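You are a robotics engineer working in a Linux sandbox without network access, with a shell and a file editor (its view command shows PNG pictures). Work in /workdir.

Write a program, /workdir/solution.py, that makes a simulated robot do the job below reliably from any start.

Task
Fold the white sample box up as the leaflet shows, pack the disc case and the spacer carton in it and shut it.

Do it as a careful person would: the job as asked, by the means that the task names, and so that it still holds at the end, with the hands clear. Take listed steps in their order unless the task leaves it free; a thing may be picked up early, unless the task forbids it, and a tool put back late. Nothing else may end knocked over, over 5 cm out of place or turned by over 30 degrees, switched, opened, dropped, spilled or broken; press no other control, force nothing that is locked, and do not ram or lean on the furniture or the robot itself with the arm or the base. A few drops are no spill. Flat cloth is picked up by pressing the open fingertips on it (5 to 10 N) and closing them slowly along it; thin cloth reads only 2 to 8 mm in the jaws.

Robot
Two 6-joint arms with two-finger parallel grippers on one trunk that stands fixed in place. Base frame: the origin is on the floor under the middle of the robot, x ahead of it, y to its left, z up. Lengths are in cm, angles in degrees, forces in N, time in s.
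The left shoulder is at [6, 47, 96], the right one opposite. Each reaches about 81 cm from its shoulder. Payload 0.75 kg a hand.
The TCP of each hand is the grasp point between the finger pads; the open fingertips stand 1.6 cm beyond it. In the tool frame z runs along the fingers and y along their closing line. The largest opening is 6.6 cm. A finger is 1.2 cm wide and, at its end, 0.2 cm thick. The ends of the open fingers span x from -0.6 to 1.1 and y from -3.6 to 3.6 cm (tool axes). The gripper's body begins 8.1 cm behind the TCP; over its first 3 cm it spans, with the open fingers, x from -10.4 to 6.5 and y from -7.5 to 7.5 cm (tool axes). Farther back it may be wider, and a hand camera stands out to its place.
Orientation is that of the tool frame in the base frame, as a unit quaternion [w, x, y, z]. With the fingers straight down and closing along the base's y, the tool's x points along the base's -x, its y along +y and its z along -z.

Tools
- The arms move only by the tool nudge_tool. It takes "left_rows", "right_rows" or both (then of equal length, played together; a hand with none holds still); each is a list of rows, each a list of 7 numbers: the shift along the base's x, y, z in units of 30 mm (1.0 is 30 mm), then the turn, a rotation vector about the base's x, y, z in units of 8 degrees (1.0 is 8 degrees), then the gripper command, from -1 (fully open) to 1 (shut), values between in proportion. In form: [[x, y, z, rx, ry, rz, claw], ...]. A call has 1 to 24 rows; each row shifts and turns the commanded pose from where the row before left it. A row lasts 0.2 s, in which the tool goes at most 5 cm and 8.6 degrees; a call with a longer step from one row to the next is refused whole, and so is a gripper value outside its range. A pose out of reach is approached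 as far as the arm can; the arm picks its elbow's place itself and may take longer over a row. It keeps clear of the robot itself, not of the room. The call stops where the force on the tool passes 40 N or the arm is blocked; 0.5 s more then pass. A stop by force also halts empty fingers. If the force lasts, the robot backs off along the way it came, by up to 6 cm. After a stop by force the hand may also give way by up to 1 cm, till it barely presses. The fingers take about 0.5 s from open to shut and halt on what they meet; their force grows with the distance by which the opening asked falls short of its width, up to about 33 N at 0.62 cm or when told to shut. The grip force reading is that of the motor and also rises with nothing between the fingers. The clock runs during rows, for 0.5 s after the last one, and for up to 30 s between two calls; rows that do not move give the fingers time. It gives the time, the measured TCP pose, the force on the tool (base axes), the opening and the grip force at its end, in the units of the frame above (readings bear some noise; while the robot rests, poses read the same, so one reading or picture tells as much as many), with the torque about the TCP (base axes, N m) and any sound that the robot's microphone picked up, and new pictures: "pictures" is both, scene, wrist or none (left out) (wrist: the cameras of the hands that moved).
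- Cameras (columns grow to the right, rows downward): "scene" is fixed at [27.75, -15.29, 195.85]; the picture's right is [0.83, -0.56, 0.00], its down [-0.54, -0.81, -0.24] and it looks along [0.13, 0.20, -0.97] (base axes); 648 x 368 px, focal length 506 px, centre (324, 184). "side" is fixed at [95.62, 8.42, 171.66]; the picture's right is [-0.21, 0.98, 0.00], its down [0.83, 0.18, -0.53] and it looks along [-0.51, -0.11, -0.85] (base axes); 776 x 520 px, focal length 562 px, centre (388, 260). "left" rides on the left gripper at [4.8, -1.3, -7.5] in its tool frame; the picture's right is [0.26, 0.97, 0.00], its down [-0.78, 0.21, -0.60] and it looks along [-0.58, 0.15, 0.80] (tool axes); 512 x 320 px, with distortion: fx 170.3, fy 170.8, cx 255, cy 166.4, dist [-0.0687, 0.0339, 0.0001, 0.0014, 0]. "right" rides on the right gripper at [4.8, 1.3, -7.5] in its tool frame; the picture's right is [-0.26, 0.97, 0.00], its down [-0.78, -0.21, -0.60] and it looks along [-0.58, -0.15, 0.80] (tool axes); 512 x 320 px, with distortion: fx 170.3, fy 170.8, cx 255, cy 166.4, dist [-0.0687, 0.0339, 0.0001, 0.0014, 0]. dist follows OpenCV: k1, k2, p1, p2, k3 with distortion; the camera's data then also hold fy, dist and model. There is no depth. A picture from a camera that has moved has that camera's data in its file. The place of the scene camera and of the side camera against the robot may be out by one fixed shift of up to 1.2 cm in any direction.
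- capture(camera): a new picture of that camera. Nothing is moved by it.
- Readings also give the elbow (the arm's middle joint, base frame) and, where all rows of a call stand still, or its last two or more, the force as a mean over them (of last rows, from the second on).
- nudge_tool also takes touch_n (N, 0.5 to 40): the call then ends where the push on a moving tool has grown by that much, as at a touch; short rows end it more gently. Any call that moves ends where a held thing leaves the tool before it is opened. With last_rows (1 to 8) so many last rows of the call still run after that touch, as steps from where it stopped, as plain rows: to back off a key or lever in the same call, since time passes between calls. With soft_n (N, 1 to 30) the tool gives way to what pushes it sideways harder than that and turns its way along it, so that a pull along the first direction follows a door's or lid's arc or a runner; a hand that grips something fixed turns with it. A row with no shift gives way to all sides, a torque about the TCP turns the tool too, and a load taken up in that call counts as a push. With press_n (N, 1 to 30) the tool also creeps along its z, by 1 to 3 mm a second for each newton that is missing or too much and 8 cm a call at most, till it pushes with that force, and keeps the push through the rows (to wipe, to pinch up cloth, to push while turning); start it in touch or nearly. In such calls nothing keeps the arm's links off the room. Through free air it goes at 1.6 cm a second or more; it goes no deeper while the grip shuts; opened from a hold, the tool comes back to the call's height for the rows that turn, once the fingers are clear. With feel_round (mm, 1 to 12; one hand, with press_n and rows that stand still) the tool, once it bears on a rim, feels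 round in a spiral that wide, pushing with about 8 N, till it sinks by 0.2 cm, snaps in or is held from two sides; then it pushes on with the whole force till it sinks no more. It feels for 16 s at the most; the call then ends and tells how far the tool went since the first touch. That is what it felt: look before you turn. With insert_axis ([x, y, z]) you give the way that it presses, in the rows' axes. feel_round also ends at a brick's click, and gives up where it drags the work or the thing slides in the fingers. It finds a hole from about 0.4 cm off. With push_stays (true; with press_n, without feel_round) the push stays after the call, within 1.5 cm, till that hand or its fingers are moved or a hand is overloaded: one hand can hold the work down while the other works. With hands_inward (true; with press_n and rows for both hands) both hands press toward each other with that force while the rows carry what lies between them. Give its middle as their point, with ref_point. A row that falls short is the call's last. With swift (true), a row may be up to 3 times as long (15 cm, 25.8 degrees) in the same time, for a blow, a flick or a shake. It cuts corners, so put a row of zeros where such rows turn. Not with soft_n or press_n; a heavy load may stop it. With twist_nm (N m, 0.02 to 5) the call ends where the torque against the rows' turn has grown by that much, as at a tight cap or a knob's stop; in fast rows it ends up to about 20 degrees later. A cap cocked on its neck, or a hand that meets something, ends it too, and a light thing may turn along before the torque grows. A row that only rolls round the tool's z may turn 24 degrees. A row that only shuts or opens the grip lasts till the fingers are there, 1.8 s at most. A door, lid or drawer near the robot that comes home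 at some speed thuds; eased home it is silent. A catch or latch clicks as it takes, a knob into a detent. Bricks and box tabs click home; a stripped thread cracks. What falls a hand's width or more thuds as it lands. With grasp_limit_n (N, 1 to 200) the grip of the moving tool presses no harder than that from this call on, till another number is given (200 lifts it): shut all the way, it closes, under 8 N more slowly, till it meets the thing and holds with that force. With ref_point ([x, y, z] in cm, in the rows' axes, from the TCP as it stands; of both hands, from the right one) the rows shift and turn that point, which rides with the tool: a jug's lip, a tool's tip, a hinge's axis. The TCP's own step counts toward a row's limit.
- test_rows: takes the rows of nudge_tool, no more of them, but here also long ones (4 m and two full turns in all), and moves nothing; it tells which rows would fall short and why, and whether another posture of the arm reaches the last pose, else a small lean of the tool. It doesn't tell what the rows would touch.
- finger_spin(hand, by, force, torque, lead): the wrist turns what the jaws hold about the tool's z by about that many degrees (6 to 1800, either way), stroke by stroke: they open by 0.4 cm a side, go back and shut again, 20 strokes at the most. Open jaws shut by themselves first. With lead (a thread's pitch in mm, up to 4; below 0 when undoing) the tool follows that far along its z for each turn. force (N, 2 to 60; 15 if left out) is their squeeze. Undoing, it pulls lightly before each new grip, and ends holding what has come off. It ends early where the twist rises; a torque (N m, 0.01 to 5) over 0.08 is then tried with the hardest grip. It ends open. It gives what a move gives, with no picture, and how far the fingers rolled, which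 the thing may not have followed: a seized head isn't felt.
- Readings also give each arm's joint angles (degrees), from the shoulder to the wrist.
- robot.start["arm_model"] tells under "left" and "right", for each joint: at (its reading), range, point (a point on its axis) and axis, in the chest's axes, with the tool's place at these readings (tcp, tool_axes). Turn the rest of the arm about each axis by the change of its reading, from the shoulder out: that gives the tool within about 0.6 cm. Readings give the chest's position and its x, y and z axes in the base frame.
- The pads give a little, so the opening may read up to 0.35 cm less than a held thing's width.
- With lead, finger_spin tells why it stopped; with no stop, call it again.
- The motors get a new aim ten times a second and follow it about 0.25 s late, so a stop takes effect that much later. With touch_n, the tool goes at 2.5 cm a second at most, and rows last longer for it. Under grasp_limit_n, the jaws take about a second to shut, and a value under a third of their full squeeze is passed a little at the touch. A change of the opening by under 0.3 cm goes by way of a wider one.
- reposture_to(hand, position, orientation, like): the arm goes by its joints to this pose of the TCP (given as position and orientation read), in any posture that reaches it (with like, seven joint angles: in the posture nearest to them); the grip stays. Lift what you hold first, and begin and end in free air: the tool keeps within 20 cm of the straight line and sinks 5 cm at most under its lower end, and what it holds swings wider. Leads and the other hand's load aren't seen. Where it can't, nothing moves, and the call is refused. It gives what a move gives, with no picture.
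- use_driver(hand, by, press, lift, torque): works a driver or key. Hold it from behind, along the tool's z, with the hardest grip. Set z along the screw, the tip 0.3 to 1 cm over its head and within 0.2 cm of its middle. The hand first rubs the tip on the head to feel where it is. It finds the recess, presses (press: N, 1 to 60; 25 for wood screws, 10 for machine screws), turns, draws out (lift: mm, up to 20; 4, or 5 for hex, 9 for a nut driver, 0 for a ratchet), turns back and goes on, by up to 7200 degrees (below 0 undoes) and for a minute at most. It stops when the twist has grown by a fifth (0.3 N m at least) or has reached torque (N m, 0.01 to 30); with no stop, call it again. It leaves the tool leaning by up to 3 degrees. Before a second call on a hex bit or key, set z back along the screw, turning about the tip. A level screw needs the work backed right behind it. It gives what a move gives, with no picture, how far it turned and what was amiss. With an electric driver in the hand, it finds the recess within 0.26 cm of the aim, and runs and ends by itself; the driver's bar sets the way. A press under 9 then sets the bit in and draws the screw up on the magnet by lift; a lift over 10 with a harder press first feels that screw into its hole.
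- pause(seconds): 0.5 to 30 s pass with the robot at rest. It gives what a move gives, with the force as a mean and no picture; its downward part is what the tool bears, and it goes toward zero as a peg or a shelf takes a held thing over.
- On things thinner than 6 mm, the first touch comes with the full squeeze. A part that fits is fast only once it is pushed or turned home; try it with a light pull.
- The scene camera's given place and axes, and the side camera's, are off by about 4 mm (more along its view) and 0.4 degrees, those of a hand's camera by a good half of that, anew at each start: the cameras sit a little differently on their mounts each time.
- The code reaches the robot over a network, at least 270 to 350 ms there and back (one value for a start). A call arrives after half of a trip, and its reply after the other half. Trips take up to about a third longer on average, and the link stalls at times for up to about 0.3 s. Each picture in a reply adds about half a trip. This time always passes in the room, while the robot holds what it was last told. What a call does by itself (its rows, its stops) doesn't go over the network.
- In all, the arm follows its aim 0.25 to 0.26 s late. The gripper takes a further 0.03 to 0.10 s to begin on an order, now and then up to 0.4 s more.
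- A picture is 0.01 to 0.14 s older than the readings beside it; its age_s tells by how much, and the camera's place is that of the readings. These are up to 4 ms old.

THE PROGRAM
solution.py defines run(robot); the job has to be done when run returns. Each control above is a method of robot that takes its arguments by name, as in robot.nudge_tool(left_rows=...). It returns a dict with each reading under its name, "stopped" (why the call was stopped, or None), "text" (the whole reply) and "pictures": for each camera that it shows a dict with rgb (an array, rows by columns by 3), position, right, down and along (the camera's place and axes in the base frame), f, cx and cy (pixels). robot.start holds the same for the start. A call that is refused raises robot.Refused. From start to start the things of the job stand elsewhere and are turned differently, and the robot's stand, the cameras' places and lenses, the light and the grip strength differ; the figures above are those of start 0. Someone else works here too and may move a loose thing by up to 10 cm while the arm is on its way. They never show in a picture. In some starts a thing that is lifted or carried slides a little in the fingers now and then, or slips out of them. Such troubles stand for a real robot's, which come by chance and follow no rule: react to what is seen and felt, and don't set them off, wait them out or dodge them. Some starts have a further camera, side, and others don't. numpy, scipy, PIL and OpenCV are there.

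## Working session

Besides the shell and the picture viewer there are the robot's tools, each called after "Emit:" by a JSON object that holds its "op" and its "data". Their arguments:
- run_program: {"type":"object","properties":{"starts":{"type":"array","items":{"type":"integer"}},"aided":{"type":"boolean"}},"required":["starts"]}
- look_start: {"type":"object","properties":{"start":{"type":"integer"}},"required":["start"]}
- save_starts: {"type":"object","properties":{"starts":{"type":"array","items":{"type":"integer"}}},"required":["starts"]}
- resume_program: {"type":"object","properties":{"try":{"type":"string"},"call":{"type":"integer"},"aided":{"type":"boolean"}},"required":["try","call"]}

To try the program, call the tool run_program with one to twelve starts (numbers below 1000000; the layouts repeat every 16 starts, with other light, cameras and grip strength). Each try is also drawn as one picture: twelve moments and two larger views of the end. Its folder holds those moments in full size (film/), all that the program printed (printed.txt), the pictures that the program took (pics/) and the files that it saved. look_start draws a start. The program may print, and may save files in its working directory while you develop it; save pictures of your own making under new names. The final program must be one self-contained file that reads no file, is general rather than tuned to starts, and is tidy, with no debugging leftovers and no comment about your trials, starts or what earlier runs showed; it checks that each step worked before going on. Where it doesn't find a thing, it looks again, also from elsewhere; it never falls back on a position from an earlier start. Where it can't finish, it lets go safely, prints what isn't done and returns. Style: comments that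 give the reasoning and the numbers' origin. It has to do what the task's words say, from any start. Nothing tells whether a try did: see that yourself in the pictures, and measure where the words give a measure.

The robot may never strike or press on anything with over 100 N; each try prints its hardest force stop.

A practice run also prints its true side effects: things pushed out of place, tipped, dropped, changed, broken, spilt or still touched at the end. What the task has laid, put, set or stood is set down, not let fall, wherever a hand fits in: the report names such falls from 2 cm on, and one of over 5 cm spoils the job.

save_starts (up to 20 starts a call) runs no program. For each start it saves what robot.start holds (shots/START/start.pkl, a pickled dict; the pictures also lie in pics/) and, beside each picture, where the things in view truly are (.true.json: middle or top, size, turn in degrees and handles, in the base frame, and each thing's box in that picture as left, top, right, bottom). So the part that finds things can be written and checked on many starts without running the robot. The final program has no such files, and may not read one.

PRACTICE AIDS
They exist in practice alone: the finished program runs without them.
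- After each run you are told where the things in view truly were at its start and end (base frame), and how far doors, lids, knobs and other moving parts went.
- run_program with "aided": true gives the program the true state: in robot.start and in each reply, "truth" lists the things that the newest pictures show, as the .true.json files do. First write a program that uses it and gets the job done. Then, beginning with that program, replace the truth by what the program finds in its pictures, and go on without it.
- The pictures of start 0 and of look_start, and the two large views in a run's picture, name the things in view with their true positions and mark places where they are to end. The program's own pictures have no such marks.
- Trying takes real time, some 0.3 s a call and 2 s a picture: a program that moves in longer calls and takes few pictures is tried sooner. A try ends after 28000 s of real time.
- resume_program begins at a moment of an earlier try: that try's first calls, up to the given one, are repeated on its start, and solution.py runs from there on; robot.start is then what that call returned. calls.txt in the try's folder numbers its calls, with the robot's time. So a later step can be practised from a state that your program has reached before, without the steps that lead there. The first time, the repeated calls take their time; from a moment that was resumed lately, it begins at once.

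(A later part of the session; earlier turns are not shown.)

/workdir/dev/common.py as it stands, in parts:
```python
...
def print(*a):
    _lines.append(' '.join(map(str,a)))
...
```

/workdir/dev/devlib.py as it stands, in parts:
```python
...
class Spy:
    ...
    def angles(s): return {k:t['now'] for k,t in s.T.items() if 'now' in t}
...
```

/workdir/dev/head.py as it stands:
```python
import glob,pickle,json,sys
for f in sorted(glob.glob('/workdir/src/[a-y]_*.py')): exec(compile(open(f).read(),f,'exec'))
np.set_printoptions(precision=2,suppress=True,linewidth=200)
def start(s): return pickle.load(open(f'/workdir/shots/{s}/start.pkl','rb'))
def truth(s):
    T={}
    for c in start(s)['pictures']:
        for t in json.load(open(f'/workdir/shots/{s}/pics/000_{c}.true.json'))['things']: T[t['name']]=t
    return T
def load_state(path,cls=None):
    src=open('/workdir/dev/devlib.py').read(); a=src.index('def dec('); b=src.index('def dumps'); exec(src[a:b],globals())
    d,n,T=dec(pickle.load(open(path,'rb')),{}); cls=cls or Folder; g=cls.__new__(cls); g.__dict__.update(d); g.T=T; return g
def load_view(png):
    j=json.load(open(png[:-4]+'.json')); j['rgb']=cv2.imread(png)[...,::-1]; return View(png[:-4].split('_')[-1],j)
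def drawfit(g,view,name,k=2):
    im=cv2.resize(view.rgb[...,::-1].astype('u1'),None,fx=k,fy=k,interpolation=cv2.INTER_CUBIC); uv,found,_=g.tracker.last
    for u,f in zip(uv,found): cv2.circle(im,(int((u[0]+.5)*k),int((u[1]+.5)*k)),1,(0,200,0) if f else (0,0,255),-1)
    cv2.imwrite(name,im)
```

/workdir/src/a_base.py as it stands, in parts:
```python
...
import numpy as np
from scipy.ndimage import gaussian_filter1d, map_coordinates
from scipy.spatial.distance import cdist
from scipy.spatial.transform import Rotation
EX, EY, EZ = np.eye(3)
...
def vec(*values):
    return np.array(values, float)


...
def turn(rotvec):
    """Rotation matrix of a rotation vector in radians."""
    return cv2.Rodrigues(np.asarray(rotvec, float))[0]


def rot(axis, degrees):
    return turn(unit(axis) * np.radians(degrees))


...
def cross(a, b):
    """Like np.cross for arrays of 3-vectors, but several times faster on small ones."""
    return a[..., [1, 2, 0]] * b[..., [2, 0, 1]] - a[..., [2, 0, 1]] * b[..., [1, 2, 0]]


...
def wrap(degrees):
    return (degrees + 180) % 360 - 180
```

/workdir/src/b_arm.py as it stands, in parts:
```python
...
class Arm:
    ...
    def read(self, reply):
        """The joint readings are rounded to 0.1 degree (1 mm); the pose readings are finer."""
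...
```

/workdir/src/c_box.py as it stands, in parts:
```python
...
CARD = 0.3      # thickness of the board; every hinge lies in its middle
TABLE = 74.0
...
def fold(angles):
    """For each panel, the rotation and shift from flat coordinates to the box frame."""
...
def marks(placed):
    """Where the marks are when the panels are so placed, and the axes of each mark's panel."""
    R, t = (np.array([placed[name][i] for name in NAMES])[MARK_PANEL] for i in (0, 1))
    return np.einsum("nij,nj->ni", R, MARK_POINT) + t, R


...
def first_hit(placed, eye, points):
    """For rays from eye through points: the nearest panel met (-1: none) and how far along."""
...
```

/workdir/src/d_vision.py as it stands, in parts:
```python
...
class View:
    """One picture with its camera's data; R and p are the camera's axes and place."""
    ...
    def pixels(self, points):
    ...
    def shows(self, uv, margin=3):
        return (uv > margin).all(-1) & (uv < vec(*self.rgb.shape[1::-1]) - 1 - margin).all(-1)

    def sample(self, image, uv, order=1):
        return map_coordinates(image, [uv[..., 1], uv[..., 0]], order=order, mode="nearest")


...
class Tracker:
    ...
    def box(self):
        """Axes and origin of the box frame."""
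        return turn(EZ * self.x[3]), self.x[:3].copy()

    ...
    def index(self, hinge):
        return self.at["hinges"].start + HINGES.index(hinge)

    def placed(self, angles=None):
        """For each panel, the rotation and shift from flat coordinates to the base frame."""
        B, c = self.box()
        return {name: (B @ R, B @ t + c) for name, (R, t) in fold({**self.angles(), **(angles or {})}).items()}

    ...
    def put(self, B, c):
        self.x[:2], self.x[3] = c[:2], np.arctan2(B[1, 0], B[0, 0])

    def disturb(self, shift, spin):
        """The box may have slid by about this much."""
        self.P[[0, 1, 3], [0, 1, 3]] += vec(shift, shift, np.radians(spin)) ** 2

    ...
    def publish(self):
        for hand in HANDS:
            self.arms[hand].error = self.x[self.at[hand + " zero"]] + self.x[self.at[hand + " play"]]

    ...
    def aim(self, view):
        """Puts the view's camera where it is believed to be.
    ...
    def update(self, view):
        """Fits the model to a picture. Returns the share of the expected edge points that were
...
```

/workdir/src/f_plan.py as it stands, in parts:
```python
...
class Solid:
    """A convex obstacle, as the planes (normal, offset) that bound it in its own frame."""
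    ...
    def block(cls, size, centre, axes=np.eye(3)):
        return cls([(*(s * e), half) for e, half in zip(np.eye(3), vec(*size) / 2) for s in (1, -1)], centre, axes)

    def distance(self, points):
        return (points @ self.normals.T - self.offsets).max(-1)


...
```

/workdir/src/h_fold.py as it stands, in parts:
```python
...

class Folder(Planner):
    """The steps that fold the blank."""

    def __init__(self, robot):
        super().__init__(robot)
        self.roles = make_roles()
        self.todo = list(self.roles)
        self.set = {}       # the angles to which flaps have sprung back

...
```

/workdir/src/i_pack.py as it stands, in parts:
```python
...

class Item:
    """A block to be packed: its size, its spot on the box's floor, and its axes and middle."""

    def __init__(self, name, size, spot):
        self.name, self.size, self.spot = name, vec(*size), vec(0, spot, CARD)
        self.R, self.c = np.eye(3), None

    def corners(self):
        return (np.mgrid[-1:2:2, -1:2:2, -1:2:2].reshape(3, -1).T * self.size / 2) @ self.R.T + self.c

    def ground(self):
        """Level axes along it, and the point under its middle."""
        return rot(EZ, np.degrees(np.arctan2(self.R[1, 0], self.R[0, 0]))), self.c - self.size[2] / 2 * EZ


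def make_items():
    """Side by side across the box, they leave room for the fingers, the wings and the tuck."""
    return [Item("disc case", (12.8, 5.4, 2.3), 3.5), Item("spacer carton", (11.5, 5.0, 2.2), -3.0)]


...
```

View /workdir/dev/a.png

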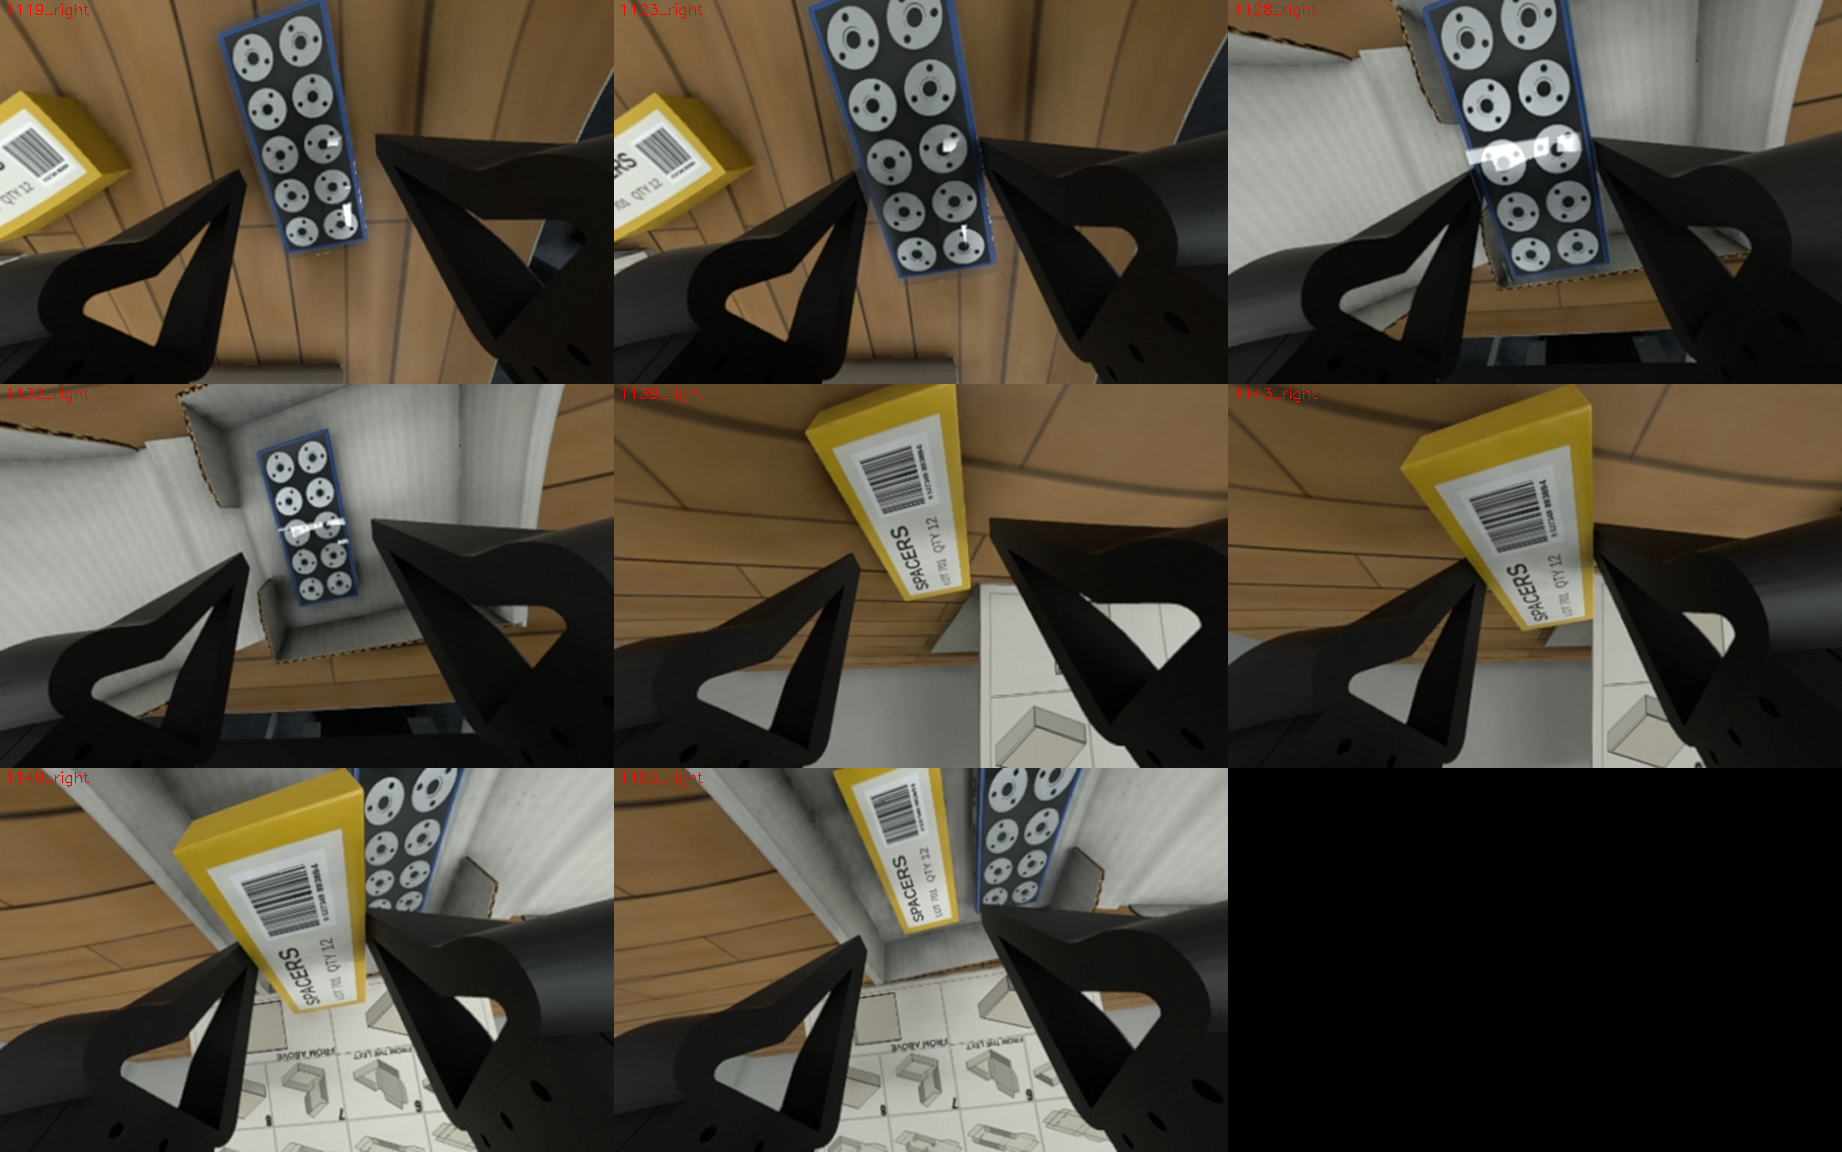

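Emit:
{"op": "save_starts", "data": {"starts": [16,17,18,19,20,21,22,23,24,25,26,27,28,29,30,31]}}

```text
shots/16: start.pkl, pics/000_scene.true.json, pics/000_right.true.json, pics/000_left.true.json, pics/000_side.true.json
shots/17: start.pkl, pics/000_scene.true.json, pics/000_right.true.json, pics/000_left.true.json, pics/000_side.true.json
shots/18: start.pkl, pics/000_scene.true.json, pics/000_right.true.json, pics/000_left.true.json, pics/000_side.true.json
shots/19: start.pkl, pics/000_scene.true.json, pics/000_right.true.json, pics/000_left.true.json, pics/000_side.true.json
shots/20: start.pkl, pics/000_scene.true.json, pics/000_right.true.json, pics/000_left.true.json, pics/000_side.true.json
shots/21: start.pkl, pics/000_scene.true.json, pics/000_right.true.json, pics/000_left.true.json, pics/000_side.true.json
shots/22: start.pkl, pics/000_scene.true.json, pics/000_right.true.json, pics/000_left.true.json, pics/000_side.true.json
shots/23: start.pkl, pics/000_scene.true.json, pics/000_right.true.json, pics/000_left.true.json, pics/000_side.true.json
shots/24: start.pkl, pics/000_scene.true.json, pics/000_right.true.json, pics/000_left.true.json, pics/000_side.true.json
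shots/25: start.pkl, pics/000_scene.true.json, pics/000_right.true.json, pics/000_left.true.json, pics/000_side.true.json
shots/26: start.pkl, pics/000_scene.true.json, pics/000_right.true.json, pics/000_left.true.json, pics/000_side.true.json
shots/27: start.pkl, pics/000_scene.true.json, pics/000_right.true.json, pics/000_left.true.json, pics/000_side.true.json
shots/28: start.pkl, pics/000_scene.true.json, pics/000_right.true.json, pics/000_left.true.json, pics/000_side.true.json
shots/29: start.pkl, pics/000_scene.true.json, pics/000_right.true.json, pics/000_left.true.json, pics/000_side.true.json
shots/30: start.pkl, pics/000_scene.true.json, pics/000_right.true.json, pics/000_left.true.json, pics/000_side.true.json
shots/31: start.pkl, pics/000_scene.true.json, pics/000_right.true.json, pics/000_left.true.json, pics/000_side.true.json
```

```bash
cd /workdir; cat > dev/t10.py <<'E'
exec(open('/workdir/dev/head.py').read())
# colour statistics after white balance, and the leaflet's geometry
for s in range(32):
    st=start(s); T=truth(s); v=View('scene',st['pictures']['scene'])
    sm=cv2.GaussianBlur(v.rgb,(0,0),0.6); w=sm[v.blue>v.white].mean(0); n=sm/w
    warm=(n[...,0]-n[...,2])/(n[...,0]+n[...,2]+0.05); yel=(2*n[...,1]-n[...,0]-n[...,2])/(n.sum(2)+.05)
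    out=[]
    for name,img in (('disc case',warm),('spacer carton',yel)):
        t=T.get(name)
        if not t: out.append('none'); continue
        R=rot(EZ,t['yaw']); h=vec(*t['size'])/2
        def ring(d):
            P=np.array([(x,sg*(h[1]+d),h[2]) for x in np.linspace(-h[0]+.5,h[0]-.5,12) for sg in(1,-1)])@R.T+t['centre']
            return np.median(v.sample(img,v.pixels(P)))
        out.append(' '.join('%.2f'%ring(d) for d in (-1.2,-.6,-.3,0,.4,1.5)))
    b=T['white sample box']; l=T.get('leaflet')
    print(s,list(st['pictures']),w.round(),out,b['centre'],b['yaw'],l and (l['centre'][:2],l['yaw']))
E
python dev/t10.py | sed "s/'//g"
```

```text
0 [scene, right, left, side] [157. 167. 165.] [-0.06 -0.07 0.04 0.23 0.28 0.29, 0.10 0.10 0.07 0.03 0.03 0.03] [33.7, 9.0, 74.1] 36.0 ([51.7, 46.5], -38.0)
1 [scene, right, left, side] [175. 179. 179.] [0.07 0.28 0.28 0.28 0.28 0.31, 0.07 0.01 0.01 0.01 0.01 0.03] [37.0, 10.0, 74.1] 51.0 None
2 [scene, right, left, side] [167. 170. 166.] [-0.07 0.24 0.29 0.28 0.28 0.29, 0.04 0.00 0.00 0.00 0.00 0.08] [38.5, 22.9, 74.1] 52.0 ([61.9, 37.4], -58.0)
3 [scene, right, left, side] [153. 167. 167.] [-0.16 0.01 0.11 0.10 0.04 0.27, 0.08 0.08 0.02 0.03 0.07 0.02] [39.3, 9.7, 74.1] 65.0 ([42.1, 51.7], -33.0)
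4 [scene, right, left, side] [181. 172. 160.] [-0.07 0.06 0.08 0.07 0.06 0.18, 0.08 0.03 0.01 0.00 0.02 0.00] [34.3, 11.7, 74.1] 44.0 ([47.5, 41.8], -54.0)
5 [scene, right, left, side] [171. 173. 166.] [-0.06 -0.08 -0.03 0.06 0.17 0.32, 0.01 0.07 0.10 0.11 0.10 0.02] [38.2, -2.6, 74.1] -1.0 None
6 [scene, right, left, side] [189. 195. 194.] [-0.04 0.06 0.07 0.08 0.08 0.14, 0.02 0.04 0.01 0.01 0.01 -0.01] [32.9, 11.7, 74.1] 30.0 None
7 [scene, right, left, side] [169. 169. 161.] [-0.05 -0.09 -0.17 -0.05 0.22 0.26, 0.04 0.09 0.05 0.02 0.02 -0.00] [37.6, 20.0, 74.1] 59.0 ([50.7, 47.8], -47.0)
8 [scene, right, left, side] [154. 148. 138.] [0.20 0.33 0.35 0.35 0.34 0.35, 0.06 0.05 0.03 0.03 0.03 0.02] [49.0, 3.7, 74.1] 5.0 None
9 [scene, right, left, side] [185. 177. 163.] [-0.05 0.07 0.20 0.23 0.24 0.29, 0.03 0.07 0.06 0.04 0.05 0.01] [39.9, 0.0, 74.1] -7.0 None
10 [scene, right, left, side] [185. 182. 168.] [-0.06 -0.06 0.09 0.19 0.24 0.28, 0.02 0.07 0.08 0.10 0.10 0.02] [38.2, 12.2, 74.1] 64.0 None
11 [scene, right, left, side] [153. 155. 144.] [-0.05 -0.05 -0.02 0.05 0.14 0.27, 0.01 0.01 0.01 0.01 0.01 0.01] [42.6, 0.6, 74.1] -14.0 None
12 [scene, right, left, side] [161. 162. 151.] [-0.05 0.01 0.14 0.21 0.26 0.34, 0.01 0.08 0.10 0.11 0.06 0.02] [34.5, 3.1, 74.1] -12.0 None
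13 [scene, right, left, side] [173. 181. 180.] [-0.06 -0.04 0.17 0.21 0.24 0.28, 0.00 0.07 0.09 0.09 0.01 -0.00] [47.1, 4.7, 74.1] 3.0 None
14 [scene, right, left, side] [162. 164. 163.] [-0.08 0.07 0.10 0.10 0.09 0.26, 0.01 0.06 0.10 0.11 0.06 0.00] [41.3, 2.4, 74.1] 34.0 None
15 [scene, right, left, side] [217. 211. 198.] [-0.06 -0.04 -0.00 -0.00 -0.01 0.30, 0.01 0.09 0.09 0.10 0.06 0.01] [30.5, 13.5, 74.1] 59.0 ([54.9, 40.6], -53.0)
16 [scene, right, left, side] [201. 216. 214.] [-0.05 -0.05 -0.00 0.08 0.11 0.26, 0.00 0.08 0.09 0.09 0.06 0.01] [33.7, 9.0, 74.1] 36.0 None
17 [scene, right, left, side] [166. 162. 152.] [-0.06 -0.10 -0.07 0.05 0.19 0.30, 0.03 0.11 0.11 0.09 0.06 0.02] [37.0, 10.0, 74.1] 51.0 ([58.6, 31.6], -43.0)
18 [scene, right, left, side] [155. 174. 178.] [-0.08 -0.12 -0.02 0.04 0.09 0.28, 0.02 0.10 0.13 0.08 0.05 -0.00] [38.5, 22.9, 74.1] 52.0 ([61.9, 37.4], -58.0)
19 [scene, right, left, side] [204. 204. 195.] [-0.12 -0.03 0.11 0.03 -0.00 0.25, 0.05 0.02 0.02 0.02 0.03 0.02] [39.3, 9.7, 74.1] 65.0 ([42.1, 51.7], -33.0)
20 [scene, right, left, side] [181. 188. 190.] [-0.10 -0.00 0.16 0.23 0.24 0.27, 0.02 0.05 0.05 0.07 0.02 -0.00] [34.3, 11.7, 74.1] 44.0 ([47.5, 41.8], -54.0)
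21 [scene, right, left, side] [180. 181. 175.] [-0.10 0.04 0.09 0.10 0.08 0.25, 0.00 0.06 0.09 0.11 0.07 0.02] [38.2, -2.6, 74.1] -1.0 None
22 [scene, right, left, side] [168. 168. 163.] [-0.05 -0.09 -0.13 -0.03 0.13 0.27, 0.05 0.10 0.08 0.04 0.03 0.01] [32.9, 11.7, 74.1] 30.0 ([57.9, 29.7], -45.0)
23 [scene, right, left, side] [174. 177. 172.] [-0.05 -0.13 -0.15 -0.11 0.12 0.31, 0.03 0.07 0.07 0.10 0.06 0.02] [37.6, 20.1, 74.1] 59.0 ([50.7, 47.8], -47.0)
24 [scene, right, left, side] [173. 172. 167.] [-0.01 0.09 0.12 0.12 0.04 -0.02, 0.03 0.07 0.08 0.07 0.05 0.02] [49.0, 3.7, 74.1] 5.0 None
25 [scene, right, left, side] [165. 161. 154.] [-0.10 -0.04 0.04 0.08 0.12 0.28, 0.00 0.05 0.08 0.09 0.07 0.00] [39.9, 0.0, 74.1] -7.0 None
26 [scene, right, left, side] [191. 189. 179.] [-0.05 0.15 0.17 0.18 0.19 0.24, 0.00 0.05 0.09 0.10 0.04 -0.00] [38.2, 12.2, 74.1] 64.0 None
27 [scene, right, left, side] [195. 194. 185.] [-0.08 -0.05 0.02 0.07 0.13 0.27, 0.09 0.07 0.02 0.02 0.05 0.01] [42.6, 0.6, 74.1] -14.0 None
28 [scene, right, left, side] [179. 187. 182.] [-0.09 -0.01 0.20 0.26 0.28 0.31, 0.02 0.05 0.07 0.09 0.03 0.01] [34.5, 3.1, 74.1] -12.0 None
29 [scene, right, left, side] [186. 184. 175.] [-0.03 -0.03 -0.03 -0.03 -0.03 -0.03, 0.03 0.04 0.03 0.01 0.01 0.01] [47.1, 4.7, 74.1] 3.0 None
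30 [scene, right, left, side] [196. 190. 179.] [-0.05 0.04 0.08 0.08 0.09 0.26, 0.00 0.02 0.05 0.07 0.04 -0.00] [41.3, 2.4, 74.1] 34.0 None
31 [scene, right, left, side] [178. 176. 169.] [-0.05 0.20 0.20 0.21 0.21 0.23, 0.04 0.00 0.00 0.00 0.00 0.04] [30.5, 13.5, 74.1] 59.0 ([54.9, 40.6], -53.0)
```

```bash
cd /workdir; cat > dev/t11.py <<'E'
exec(open('/workdir/dev/head.py').read())
ims=[]
for s in (3,14,19,24):
    st=start(s); T=truth(s); v=View('scene',st['pictures']['scene'])
    sm=cv2.GaussianBlur(v.rgb,(0,0),0.6); w=sm[v.blue>v.white].mean(0); n=sm/w
    warm=(n[...,0]-n[...,2])/(n[...,0]+n[...,2]+0.2); yel=(2*n[...,1]-n[...,0]-n[...,2])/(n.sum(2)+.2)
    g=lambda a:np.repeat((a.clip(0,1)*255).astype('u1')[...,None],3,2)
    ims.append(np.hstack([g(0.5+warm/0.6),g(-warm/0.25),g(yel/0.1)]))
cv2.imwrite('dev/a.png',np.vstack(ims))
E
python dev/t11.py
```

```text
(no output)
```

View /workdir/dev/a.png

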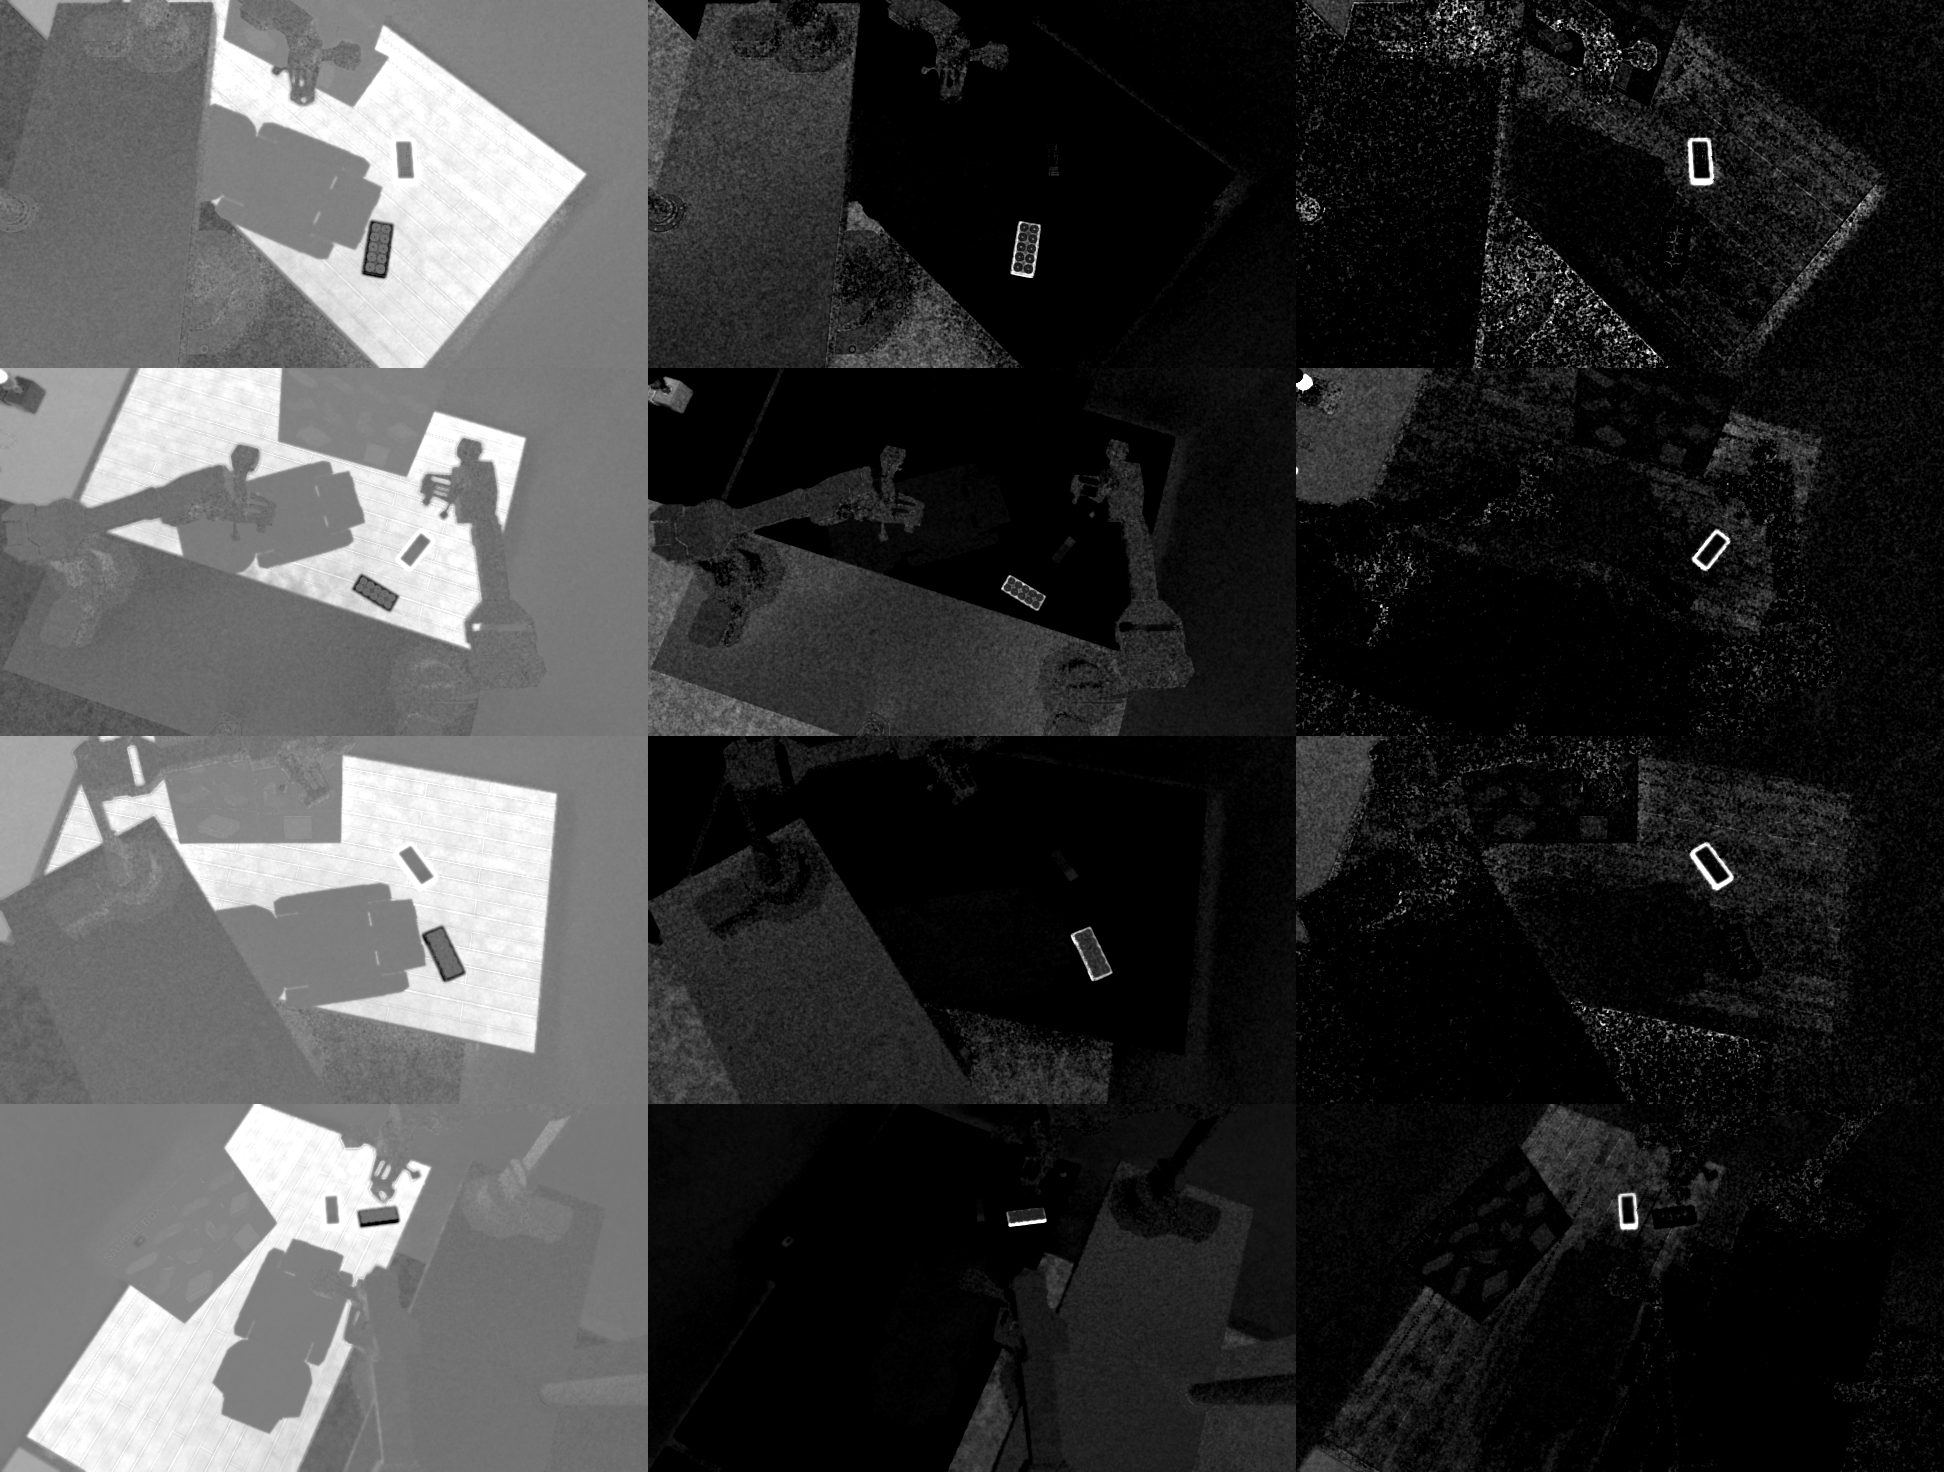

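```bash
cd /workdir; git -C /workdir status >/dev/null 2>&1 || (git init -q . && printf 'runs/\nshots/\nstart0/\n*.png\n*.pkl\n' > .gitignore); git add -A src dev >/dev/null 2>&1; git -c user.name=a -c user.email=a@b commit -qm "before perception" >/dev/null 2>&1
mv src/h_fold.py src/i_fold.py.tmp; mv src/i_pack.py src/j_pack.py; mv src/i_fold.py.tmp src/i_fold.py
cat > src/h_find.py <<'E'

# ---------------------------------------------------------------- finding the things

def tints(view):
    """Maps of a picture, 1 where it is clearly so: wood, white board (wood: -1), blue, yellow."""
    smooth = cv2.GaussianBlur(view.rgb, (0, 0), 0.6)
    r, g, b = np.moveaxis(smooth / smooth[view.blue >= np.percentile(view.blue, 98)].mean(0), -1, 0)
    warm = (r - b) / (r + b + 0.2)      # the table's top has 0.25 to 0.35, a beige floor 0.12
    wood = ((warm - 0.13) / 0.07).clip(0, 1)
    return {"wood": wood, "white": (1 - wood) * ((b - 0.3) / 0.15).clip(0, 1) - wood,
            "blue": ((b - r) / (r + b + 0.4) / 0.15 - 0.3).clip(0, 1),
            "yellow": ((2 * g - r - b) / (r + g + b + 0.5) / 0.07 - 0.3).clip(0, 1)}


def places_round(middle, reach, step):
    steps = np.arange(-reach, reach + step / 2, step)
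    return np.stack(np.meshgrid(middle[0] + steps, middle[1] + steps, TABLE), -1).reshape(-1, 3)


def match(view, image, rim, ring, places, yaws, step):
    """The place on the table and the yaw at which the points rim lie on the most of an image and
    the points ring on the least, and the difference of their means. step: that of the places."""
    points, weights = np.vstack([rim, ring]), np.r_[np.ones(len(rim)) / len(rim), -np.ones(len(ring)) / len(ring)]
    spin = yaws[1] - yaws[0]
    for _ in range(4):
        scores = []
        for yaw in yaws:
            uv = view.pixels(places[:, None] + points @ rot(EZ, yaw).T)
            scores.append(view.sample(image, uv, int(len(places) < 99)) * view.shows(uv, 0) @ weights)
        j, i = np.unravel_index(np.argmax(scores), (len(yaws), len(places)))
        best = places[i], yaws[j], scores[j][i]
        step, spin = step / 2, spin / 2
        places, yaws = places_round(places[i], 3 * step, step), yaws[j] + spin * np.arange(-3, 4)
    return best


def border(half, spacing):
    """Points along a rectangle round the origin."""
    x, y = (np.linspace(-h, h, int(2 * h / spacing) + 2) for h in half[:2])
    return np.array([(a, b, 0) for a in x for b in y[[0, -1]]] + [(a, b, 0) for a in x[[0, -1]] for b in y[1:-1]])


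class Item:
    """A block to be packed: its size, its colour, its spot on the box's floor, its axes and middle."""

    def __init__(self, name, size, tint, spot):
        self.name, self.size, self.tint, self.spot = name, vec(*size), tint, vec(0, spot, CARD)
        self.R, self.c = np.eye(3), None

    def corners(self):
        return (np.mgrid[-1:2:2, -1:2:2, -1:2:2].reshape(3, -1).T * self.size / 2) @ self.R.T + self.c

    def yaw(self):
        return np.degrees(np.arctan2(self.R[1, 0], self.R[0, 0]))

    def ground(self):
        """Level axes along it, and the point under its middle."""
        return rot(EZ, self.yaw()), self.c - self.size[2] / 2 * EZ

    def spot_in(self, view, places, step):
        """Finds it lying flat by the coloured rim of its top."""
        top = self.size[2] * EZ
        image = cv2.dilate(tints(view)[self.tint], np.ones((2, 2)))
        c, yaw, score = match(view, image, border(self.size / 2 - 0.3, 1.2) + top, border(self.size / 2 + 1.8, 2) + top,
                              places, np.arange(0, 180, 8), step)
        self.score = score
        if score > 0.4:
            self.R, self.c = rot(EZ, yaw), c + top / 2
        return score > 0.4

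    def silhouette(self, eye):
        """Points along its outline as seen from eye, and the outline's direction at each."""
        side = (eye - self.c) @ self.R
        rows = []
        for k, i, j in ((0, 1, 2), (1, 2, 0), (2, 0, 1)):
            for a in (1, -1):
                for b in (1, -1):
                    if (a * side[i] > self.size[i] / 2) != (b * side[j] > self.size[j] / 2):
                        e = self.R.T * self.size[:, None] / 2
                        rows += [(self.c + a * e[i] + b * e[j] + s * e[k], self.R[:, k])
                                 for s in np.linspace(-0.85, 0.85, int(self.size[k] / 0.4))]
        return np.array(rows).transpose(1, 0, 2)

    def fit(self, view, spread):
        """Fits its outline to a close picture; spread is how far it may be off, in cm along and in
        radians about the base's axes. Returns the share of the outline that was found."""
        image, start, z = cv2.GaussianBlur(tints(view)[self.tint], (0, 0), 0.8), (self.R, self.c), np.zeros(6)
        for radius in (24, 18, 12, 8, 5, 3, 2.5):
            X, along = self.silhouette(view.p)
            uv = view.pixels(X)
            normal = (view.pixels(X + 0.05 * along) - uv)[:, ::-1] * [1, -1]
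            normal *= (np.sign(((uv - view.pixels(self.c)) * normal).sum(1)) / (np.linalg.norm(normal, axis=1) + 1e-9))[:, None]
            offsets = np.arange(-radius, radius + 0.1, 0.5)
            grid = uv[:, None] + normal[:, None] * offsets[:, None]
            clear = view.shows(grid, 5) & (view.sample(view.dark, grid + 4 * normal[:, None], 0) == 0)
            slope = -np.gradient(view.sample(image, grid), 0.5, axis=1) * clear
            miss, found = offsets[(slope * np.exp(-0.3 * (offsets / radius) ** 2)).argmax(1)], slope.max(1) > 0.1
            g = np.stack([((view.pixels(X + 0.01 * e) - uv) * normal).sum(1) / 0.01 for e in np.eye(3)], 1)
            A, step = np.hstack([g, cross(X - self.c, g)]) * spread, np.zeros(6)
            for _ in range(5):
                weight = 0.2 * found / (1 + ((miss - A @ step) / (radius / 3)) ** 2)
                step = np.linalg.solve(A.T @ (A * weight[:, None]) + np.eye(6), A.T @ (weight * miss) - z)
            z = z + step
            self.R, self.c = turn((z * spread)[3:]) @ start[0], start[1] + (z * spread)[:3]
        found &= np.abs(miss - A @ step) < 1.5
        share = found.sum() / max(30, clear[:, len(offsets) // 2].sum())
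        self.last = uv, found, z
        if share < 0.5:
            self.R, self.c = start
        return share


def make_items():
    """Side by side across the box, they leave room for the fingers, the wings and the tuck."""
    return [Item("disc case", (12.8, 5.4, 2.3), "blue", 3.5), Item("spacer carton", (11.5, 5.0, 2.2), "yellow", -3.0)]


class Finder(Planner):
    """Finds the table, the box, the leaflet and the items."""

    def __init__(self, robot):
        super().__init__(robot)
        self.items = make_items()

    def on_table(self, step, margin):
        places = places_round((50, 5), 65, step)
        return places[self.table.distance(places) < -margin]

    def spot_table(self, view):
        places = places_round((50, 5), 75, 0.5)
        uv = view.pixels(places)
        wood = (view.sample(tints(view)["wood"], uv) > 0.6) & view.shows(uv)
        _, labels, stats, _ = cv2.connectedComponentsWithStats(cv2.morphologyEx(
            wood.reshape(301, 301).astype(np.uint8), cv2.MORPH_OPEN, np.ones((5, 5))))
        seen = places[(labels.ravel() > 0) & (stats[labels.ravel(), 4] > 400), :2]      # patches of over 100 cm^2
        if len(seen) > 4000:
            self.table = Solid([(a, b, 0, -d) for a, b, d in ConvexHull(seen).equations])
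        return len(seen) > 4000

    def spot_box(self, view, places, yaws):
        """Finds the box, folded as it is believed to be, by its white shape against the wood."""
        tracker = self.tracker
        (B, c), before = tracker.box(), (tracker.x.copy(), tracker.P.copy())
        grid = np.mgrid[-24:25:2, -28:45:2, 0:1][..., 0].transpose(1, 2, 0).astype(float)
        shape = (first_hit(fold(tracker.angles()), (view.p - c) @ B, grid.reshape(-1, 3))[0] >= 0).reshape(grid.shape[:2])
        c, yaw, score = match(view, tints(view)["white"], grid[shape & ~binary_erosion(shape)],
                              grid[binary_dilation(shape) & ~shape], places, yaws, 2)
        tracker.put(rot(EZ, yaw), c)
        tracker.disturb(1.5, 4)
        self.fit = tracker.update(view)
        self.score = score
        if self.fit[0] < 0.6:
            tracker.x, tracker.P = before
            tracker.publish()
        return self.fit[0] >= 0.6

    def spot_leaflet(self, view):
        """The leaflet is a sheet of 42 by 29.7 cm that leans back to a height of 26.5 cm. Its upper
        part may stand against a white wall, so only the wood round its lower part counts."""
        def sheet(points):
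            return np.array([(x, -9.65 + 0.45 * up, 0.89 * max(up, 0)) for x, up in points])

        across = np.linspace(-19, 19, 9)
        rim = sheet([(x, up) for x in across for up in (1.5, 12, 24)] + [(x, up) for x in (-19.5, 19.5) for up in (4, 7, 10, 15)])
        ring = sheet([(x, -3) for x in across] + [(x, up) for x in (-22.5, 22.5) for up in (1, 4, 7, 10)])
        places = self.on_table(2, 4)
        places = places[cdist(places, marks(self.tracker.placed())[0][::5]).min(1) > 9]
        c, yaw, score = match(view, tints(view)["white"], rim, ring, places, np.arange(0, 360, 6), 2)
        self.score, self.leaflet = score, (c, yaw)
        if score > 1:
            self.solids["leaflet"] = Solid([(1, 0, 0, 21.5), (-1, 0, 0, 21.5), (0, 1, 0, 10), (0, -0.89, 0.45, 9.2), (0, 0, 1, 27)], c, rot(EZ, yaw))
        return score > 1

    def spot_item(self, view, item):
        found = item.spot_in(view, self.on_table(1, 1), 1)
        if found:
            self.solids[item.name] = Solid.block(item.size, item.c, item.R)
        return found
E
python - <<'E'
import re
p='/workdir/src/j_pack.py'; s=open(p).read(); a=s.index('class Item:'); b=s.index('LEANS ='); open(p,'w').write(s[:a]+s[b:])
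p='/workdir/src/a_base.py'; s=open(p).read()
s=s.replace('from scipy.ndimage import gaussian_filter1d, map_coordinates\n','from scipy.ndimage import binary_dilation, binary_erosion, gaussian_filter1d, map_coordinates\nfrom scipy.spatial import ConvexHull\n'); open(p,'w').write(s)
p='/workdir/src/i_fold.py'; s=open(p).read(); s=s.replace('class Folder(Planner)','class Folder(Finder)'); open(p,'w').write(s)
E
cat > dev/t12.py <<'E'
exec(open('/workdir/dev/head.py').read())
import time
class R: pass
cam=sys.argv[1]
for s in map(int,sys.argv[2:]):
    r=R(); r.start=start(s); T={**truth(s%16),**truth(s%16+16)}; g=Finder(r); v=View(cam,r.start['pictures'][cam]); g.tracker.aim(v); t=time.time()
    ok=g.spot_table(v); g.tracker.put(np.eye(3),v.p)
    ok=g.spot_box(v,g.on_table(2,0),np.arange(0,360,6)); b=T['white sample box']
    o='%2d box %d %.2f %.2f %3d %s %.1f'%(s,ok,g.score,*g.fit,g.tracker.x[:2]-b['centre'][:2],wrap(np.degrees(g.tracker.x[3])-b['yaw']))
    ok=g.spot_leaflet(v); l=T.get('leaflet'); o+=' | leaf %d %.2f '%(ok,g.score)+(str(g.leaflet[0][:2]-l['centre'][:2])+' %.0f'%wrap(g.leaflet[1]-l['yaw']) if l else '?%s %.0f'%(g.leaflet[0][:2],g.leaflet[1]))
    for it in g.items:
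        ok=g.spot_item(v,it); l=T[it.name]; o+=' | %d %.2f '%(ok,it.score)+(str(it.c[:2]-l['centre'][:2])+' %.0f'%(wrap(2*(it.yaw()-l['yaw']))/2) if ok else '')
    print(o,'%.0fs'%(time.time()-t),flush=True)
E
(python dev/t12.py scene $(seq 0 15) > /tmp/a.txt & python dev/t12.py scene $(seq 16 31) > /tmp/b.txt; wait); cat /tmp/a.txt /tmp/b.txt
```

```text
 0 box 1 1.07 0.74 321 [0.52 1.14] 0.1 | leaf 1 1.39 [-1.95 -2.  ] 15 | 1 0.57 [0.15 0.97] -1 | 1 0.92 [0.62 0.82] 0 4s
 1 box 1 1.21 0.93 337 [-1.19  0.04] 0.1 | leaf 1 1.70 [-0.1 -0.1] 0 | 1 0.76 [-1.55 -0.1 ] 0 | 1 0.96 [-1.28  0.03] 0 5s
 2 box 1 1.29 1.00 354 [ 0.14 -1.29] -0.1 | leaf 1 1.64 [ 1.35 -1.4 ] 1 | 1 0.77 [-0.27 -1.62] 0 | 1 0.98 [ 0.12 -1.45] -1 5s
 3 box 1 1.28 1.01 391 [-0.61  0.48] 0.5 | leaf 1 1.24 [-1.35 -5.45] -3 | 1 0.82 [-0.65  0.  ] 0 | 1 0.97 [-0.47  0.32] 1 4s
 4 box 1 1.15 0.77 276 [-0.62 -0.86] 0.3 | leaf 1 1.99 [ 0.   -2.05] 1 | 0 0.40  | 1 0.86 [-0.58 -0.6 ] -2 5s
 5 box 1 1.49 1.01 414 [ 0.3  -0.17] 0.2 | leaf 1 2.00 ?[67.75 -3.75] 268 | 1 0.44 [0.23 0.55] -1 | 1 0.93 [0.35 0.05] 0 5s
 6 box 1 1.25 0.98 379 [0.81 0.36] -0.0 | leaf 1 1.96 [ 1.6 -1.2] 1 | 1 0.52 [1.42 0.62] 0 | 1 0.49 [1.27 0.38] 0 4s
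 7 box 1 1.25 0.93 381 [-0.85 -0.3 ] 0.3 | leaf 1 2.00 [-0.7  -0.55] 0 | 1 0.67 [-0.5   0.12] 0 | 1 0.68 [-0.5  -0.05] -2 4s
 8 box 1 1.65 1.00 364 [0.32 1.01] -0.3 | leaf 1 2.00 ?[80.5   1.25] 255 | 1 0.45 [-0.25  2.25] -1 | 1 0.87 [-0.15  1.55] 2 5s
 9 box 0 0.96 0.00 138 [18.19 -2.69] 7.0 | leaf 1 1.19 ?[ 86.   -14.25] 331 | 0 0.29  | 1 0.87 [0.25 0.98] 0 6s
10 box 1 1.22 0.84 239 [ 0.84 -0.62] 0.2 | leaf 1 2.00 ?[57.5 41.5] 312 | 1 0.53 [ 0.6  -0.95] 1 | 1 0.97 [ 0.83 -0.93] 0 6s
11 box 1 1.48 0.99 279 [ 0.65 -0.09] -0.1 | leaf 1 2.00 ?[80.5 -3.5] 281 | 0 0.30  | 0 0.34  5s
12 box 1 1.39 0.94 378 [-0.04  0.45] 0.2 | leaf 1 2.00 ?[70.25  7.5 ] 252 | 1 0.41 [-0.43  0.65] -1 | 1 0.97 [-0.38  0.35] -1 7s
13 box 1 1.71 0.99 491 [-0.25  0.87] -0.3 | leaf 1 1.97 ?[76.   -6.25] 272 | 1 0.75 [0.15 0.88] 0 | 1 0.98 [-0.08  0.88] 0 5s
14 box 1 1.25 0.99 231 [-0.63  0.15] -0.4 | leaf 1 2.00 ?[71.25 -6.  ] 271 | 1 0.51 [-0.77  0.02] 0 | 1 0.97 [-0.95 -0.02] -1 6s
15 box 0 0.86 0.47 220 [-17.15 -50.41] -59.0 | leaf 1 1.94 [ 1.6  -0.85] -1 | 1 0.53 [ 0.17 -1.15] 0 | 1 0.98 [ 0.5  -0.78] 0 5s
16 box 0 0.48 0.00 102 [-11.88  -4.08] -36.0 | leaf 1 1.48 [1.3 0.5] -6 | 1 0.41 [-0.6   0.22] 0 | 1 0.90 [-0.12 -0.43] 0 4s
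17 box 1 1.27 0.86 226 [ 0.1  -0.02] 0.1 | leaf 1 1.70 [ 0.65 -0.35] -4 | 0 0.36  | 1 0.86 [ 0.1 -0.1] 1 4s
18 box 1 1.22 0.98 232 [0.27 0.49] -0.0 | leaf 1 1.75 [1.1  0.85] 1 | 1 0.82 [0.23 0.38] 0 | 1 0.93 [0.5  0.17] -1 5s
19 box 1 1.27 0.81 383 [ 1.06 -1.2 ] 0.3 | leaf 1 1.80 [ 1.9 -2.7] -1 | 1 0.60 [ 0.73 -1.38] 0 | 1 0.96 [ 1.15 -1.68] 0 5s
20 box 1 1.23 0.73 391 [0.56 1.14] 0.5 | leaf 1 1.64 [0.  1.7] 2 | 1 0.53 [-0.05  1.2 ] 0 | 1 0.84 [0.17 1.4 ] 0 4s
21 box 1 1.50 0.94 366 [-0.87 -0.17] 0.4 | leaf 1 2.00 ?[66.5  -3.75] 268 | 1 0.53 [-1.02 -0.32] 1 | 1 0.93 [-0.9  -0.32] 0 6s
22 box 1 1.19 0.90 240 [-0.1   0.56] 0.4 | leaf 1 1.69 [ 0.85 -0.95] -2 | 0 0.36  | 1 0.77 [-0.1  0.5] 1 4s
23 box 1 1.42 0.82 401 [0.26 0.63] -0.1 | leaf 1 1.83 [0.55 0.95] -2 | 1 0.75 [-0.12  0.62] 2 | 1 1.00 [0.12 0.57] 0 4s
24 box 1 1.69 1.00 381 [-0.66  0.54] -0.1 | leaf 1 2.00 ?[79.75  0.5 ] 255 | 1 0.46 [-1.12  1.62] 0 | 1 0.87 [-0.9  0.8] 0 6s
25 box 1 1.28 1.00 281 [ 0.65 -0.29] 0.4 | leaf 1 1.94 ?[80.5  1. ] 250 | 0 0.40  | 1 0.83 [ 1.   -0.02] 1 6s
26 box 1 1.20 0.79 213 [ 0.28 -1.11] -0.1 | leaf 1 1.75 ?[57. 40.] 312 | 1 0.44 [-0.02 -1.45] 0 | 1 0.89 [ 0.2  -1.43] 0 6s
27 box 1 1.55 0.98 472 [-0.94 -0.1 ] 0.5 | leaf 1 1.74 ?[78.75 -2.25] 286 | 0 0.36  | 1 0.92 [-0.65  0.43] 0 5s
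28 box 1 1.36 0.88 342 [-0.06  0.47] 0.3 | leaf 1 1.85 ?[70.25  7.5 ] 257 | 1 0.57 [-0.43  0.65] 1 | 1 0.83 [-0.5  0.6] 1 7s
29 box 1 1.49 0.93 300 [-0.81  0.41] -0.5 | leaf 1 2.00 ?[75. -7.] 273 | 0 0.07  | 1 0.47 [-0.7  -0.12] -1 5s
30 box 1 1.33 0.95 257 [-0.6   0.54] -0.5 | leaf 1 2.00 ?[71.25 -6.25] 270 | 0 0.29  | 1 0.60 [-1.33  0.48] -2 6s
31 box 1 0.87 0.73 259 [-1.19  0.76] -0.3 | leaf 1 2.00 [-0.9 -0.1] -0 | 1 0.59 [-1.08  0.85] 0 | 1 0.99 [-1.12  0.85] 0 4sbash: git: command not found
```

```bash
cd /workdir; cat > dev/t11.py <<'E'
exec(open('/workdir/dev/head.py').read())
ims=[]
for s in map(int,sys.argv[1:]):
    st=start(s); v=View('scene',st['pictures']['scene']); t=tints(v)
    g=lambda a:np.repeat((a.clip(0,1)*255).astype('u1')[...,None],3,2)
    ims.append(np.hstack([v.rgb[...,::-1].astype('u1'),g(0.5+t['white']/2),g(t['blue'])]))
cv2.imwrite('dev/a.png',np.vstack(ims))
E
python dev/t11.py 9 15 16
```

```text
(no output)
```

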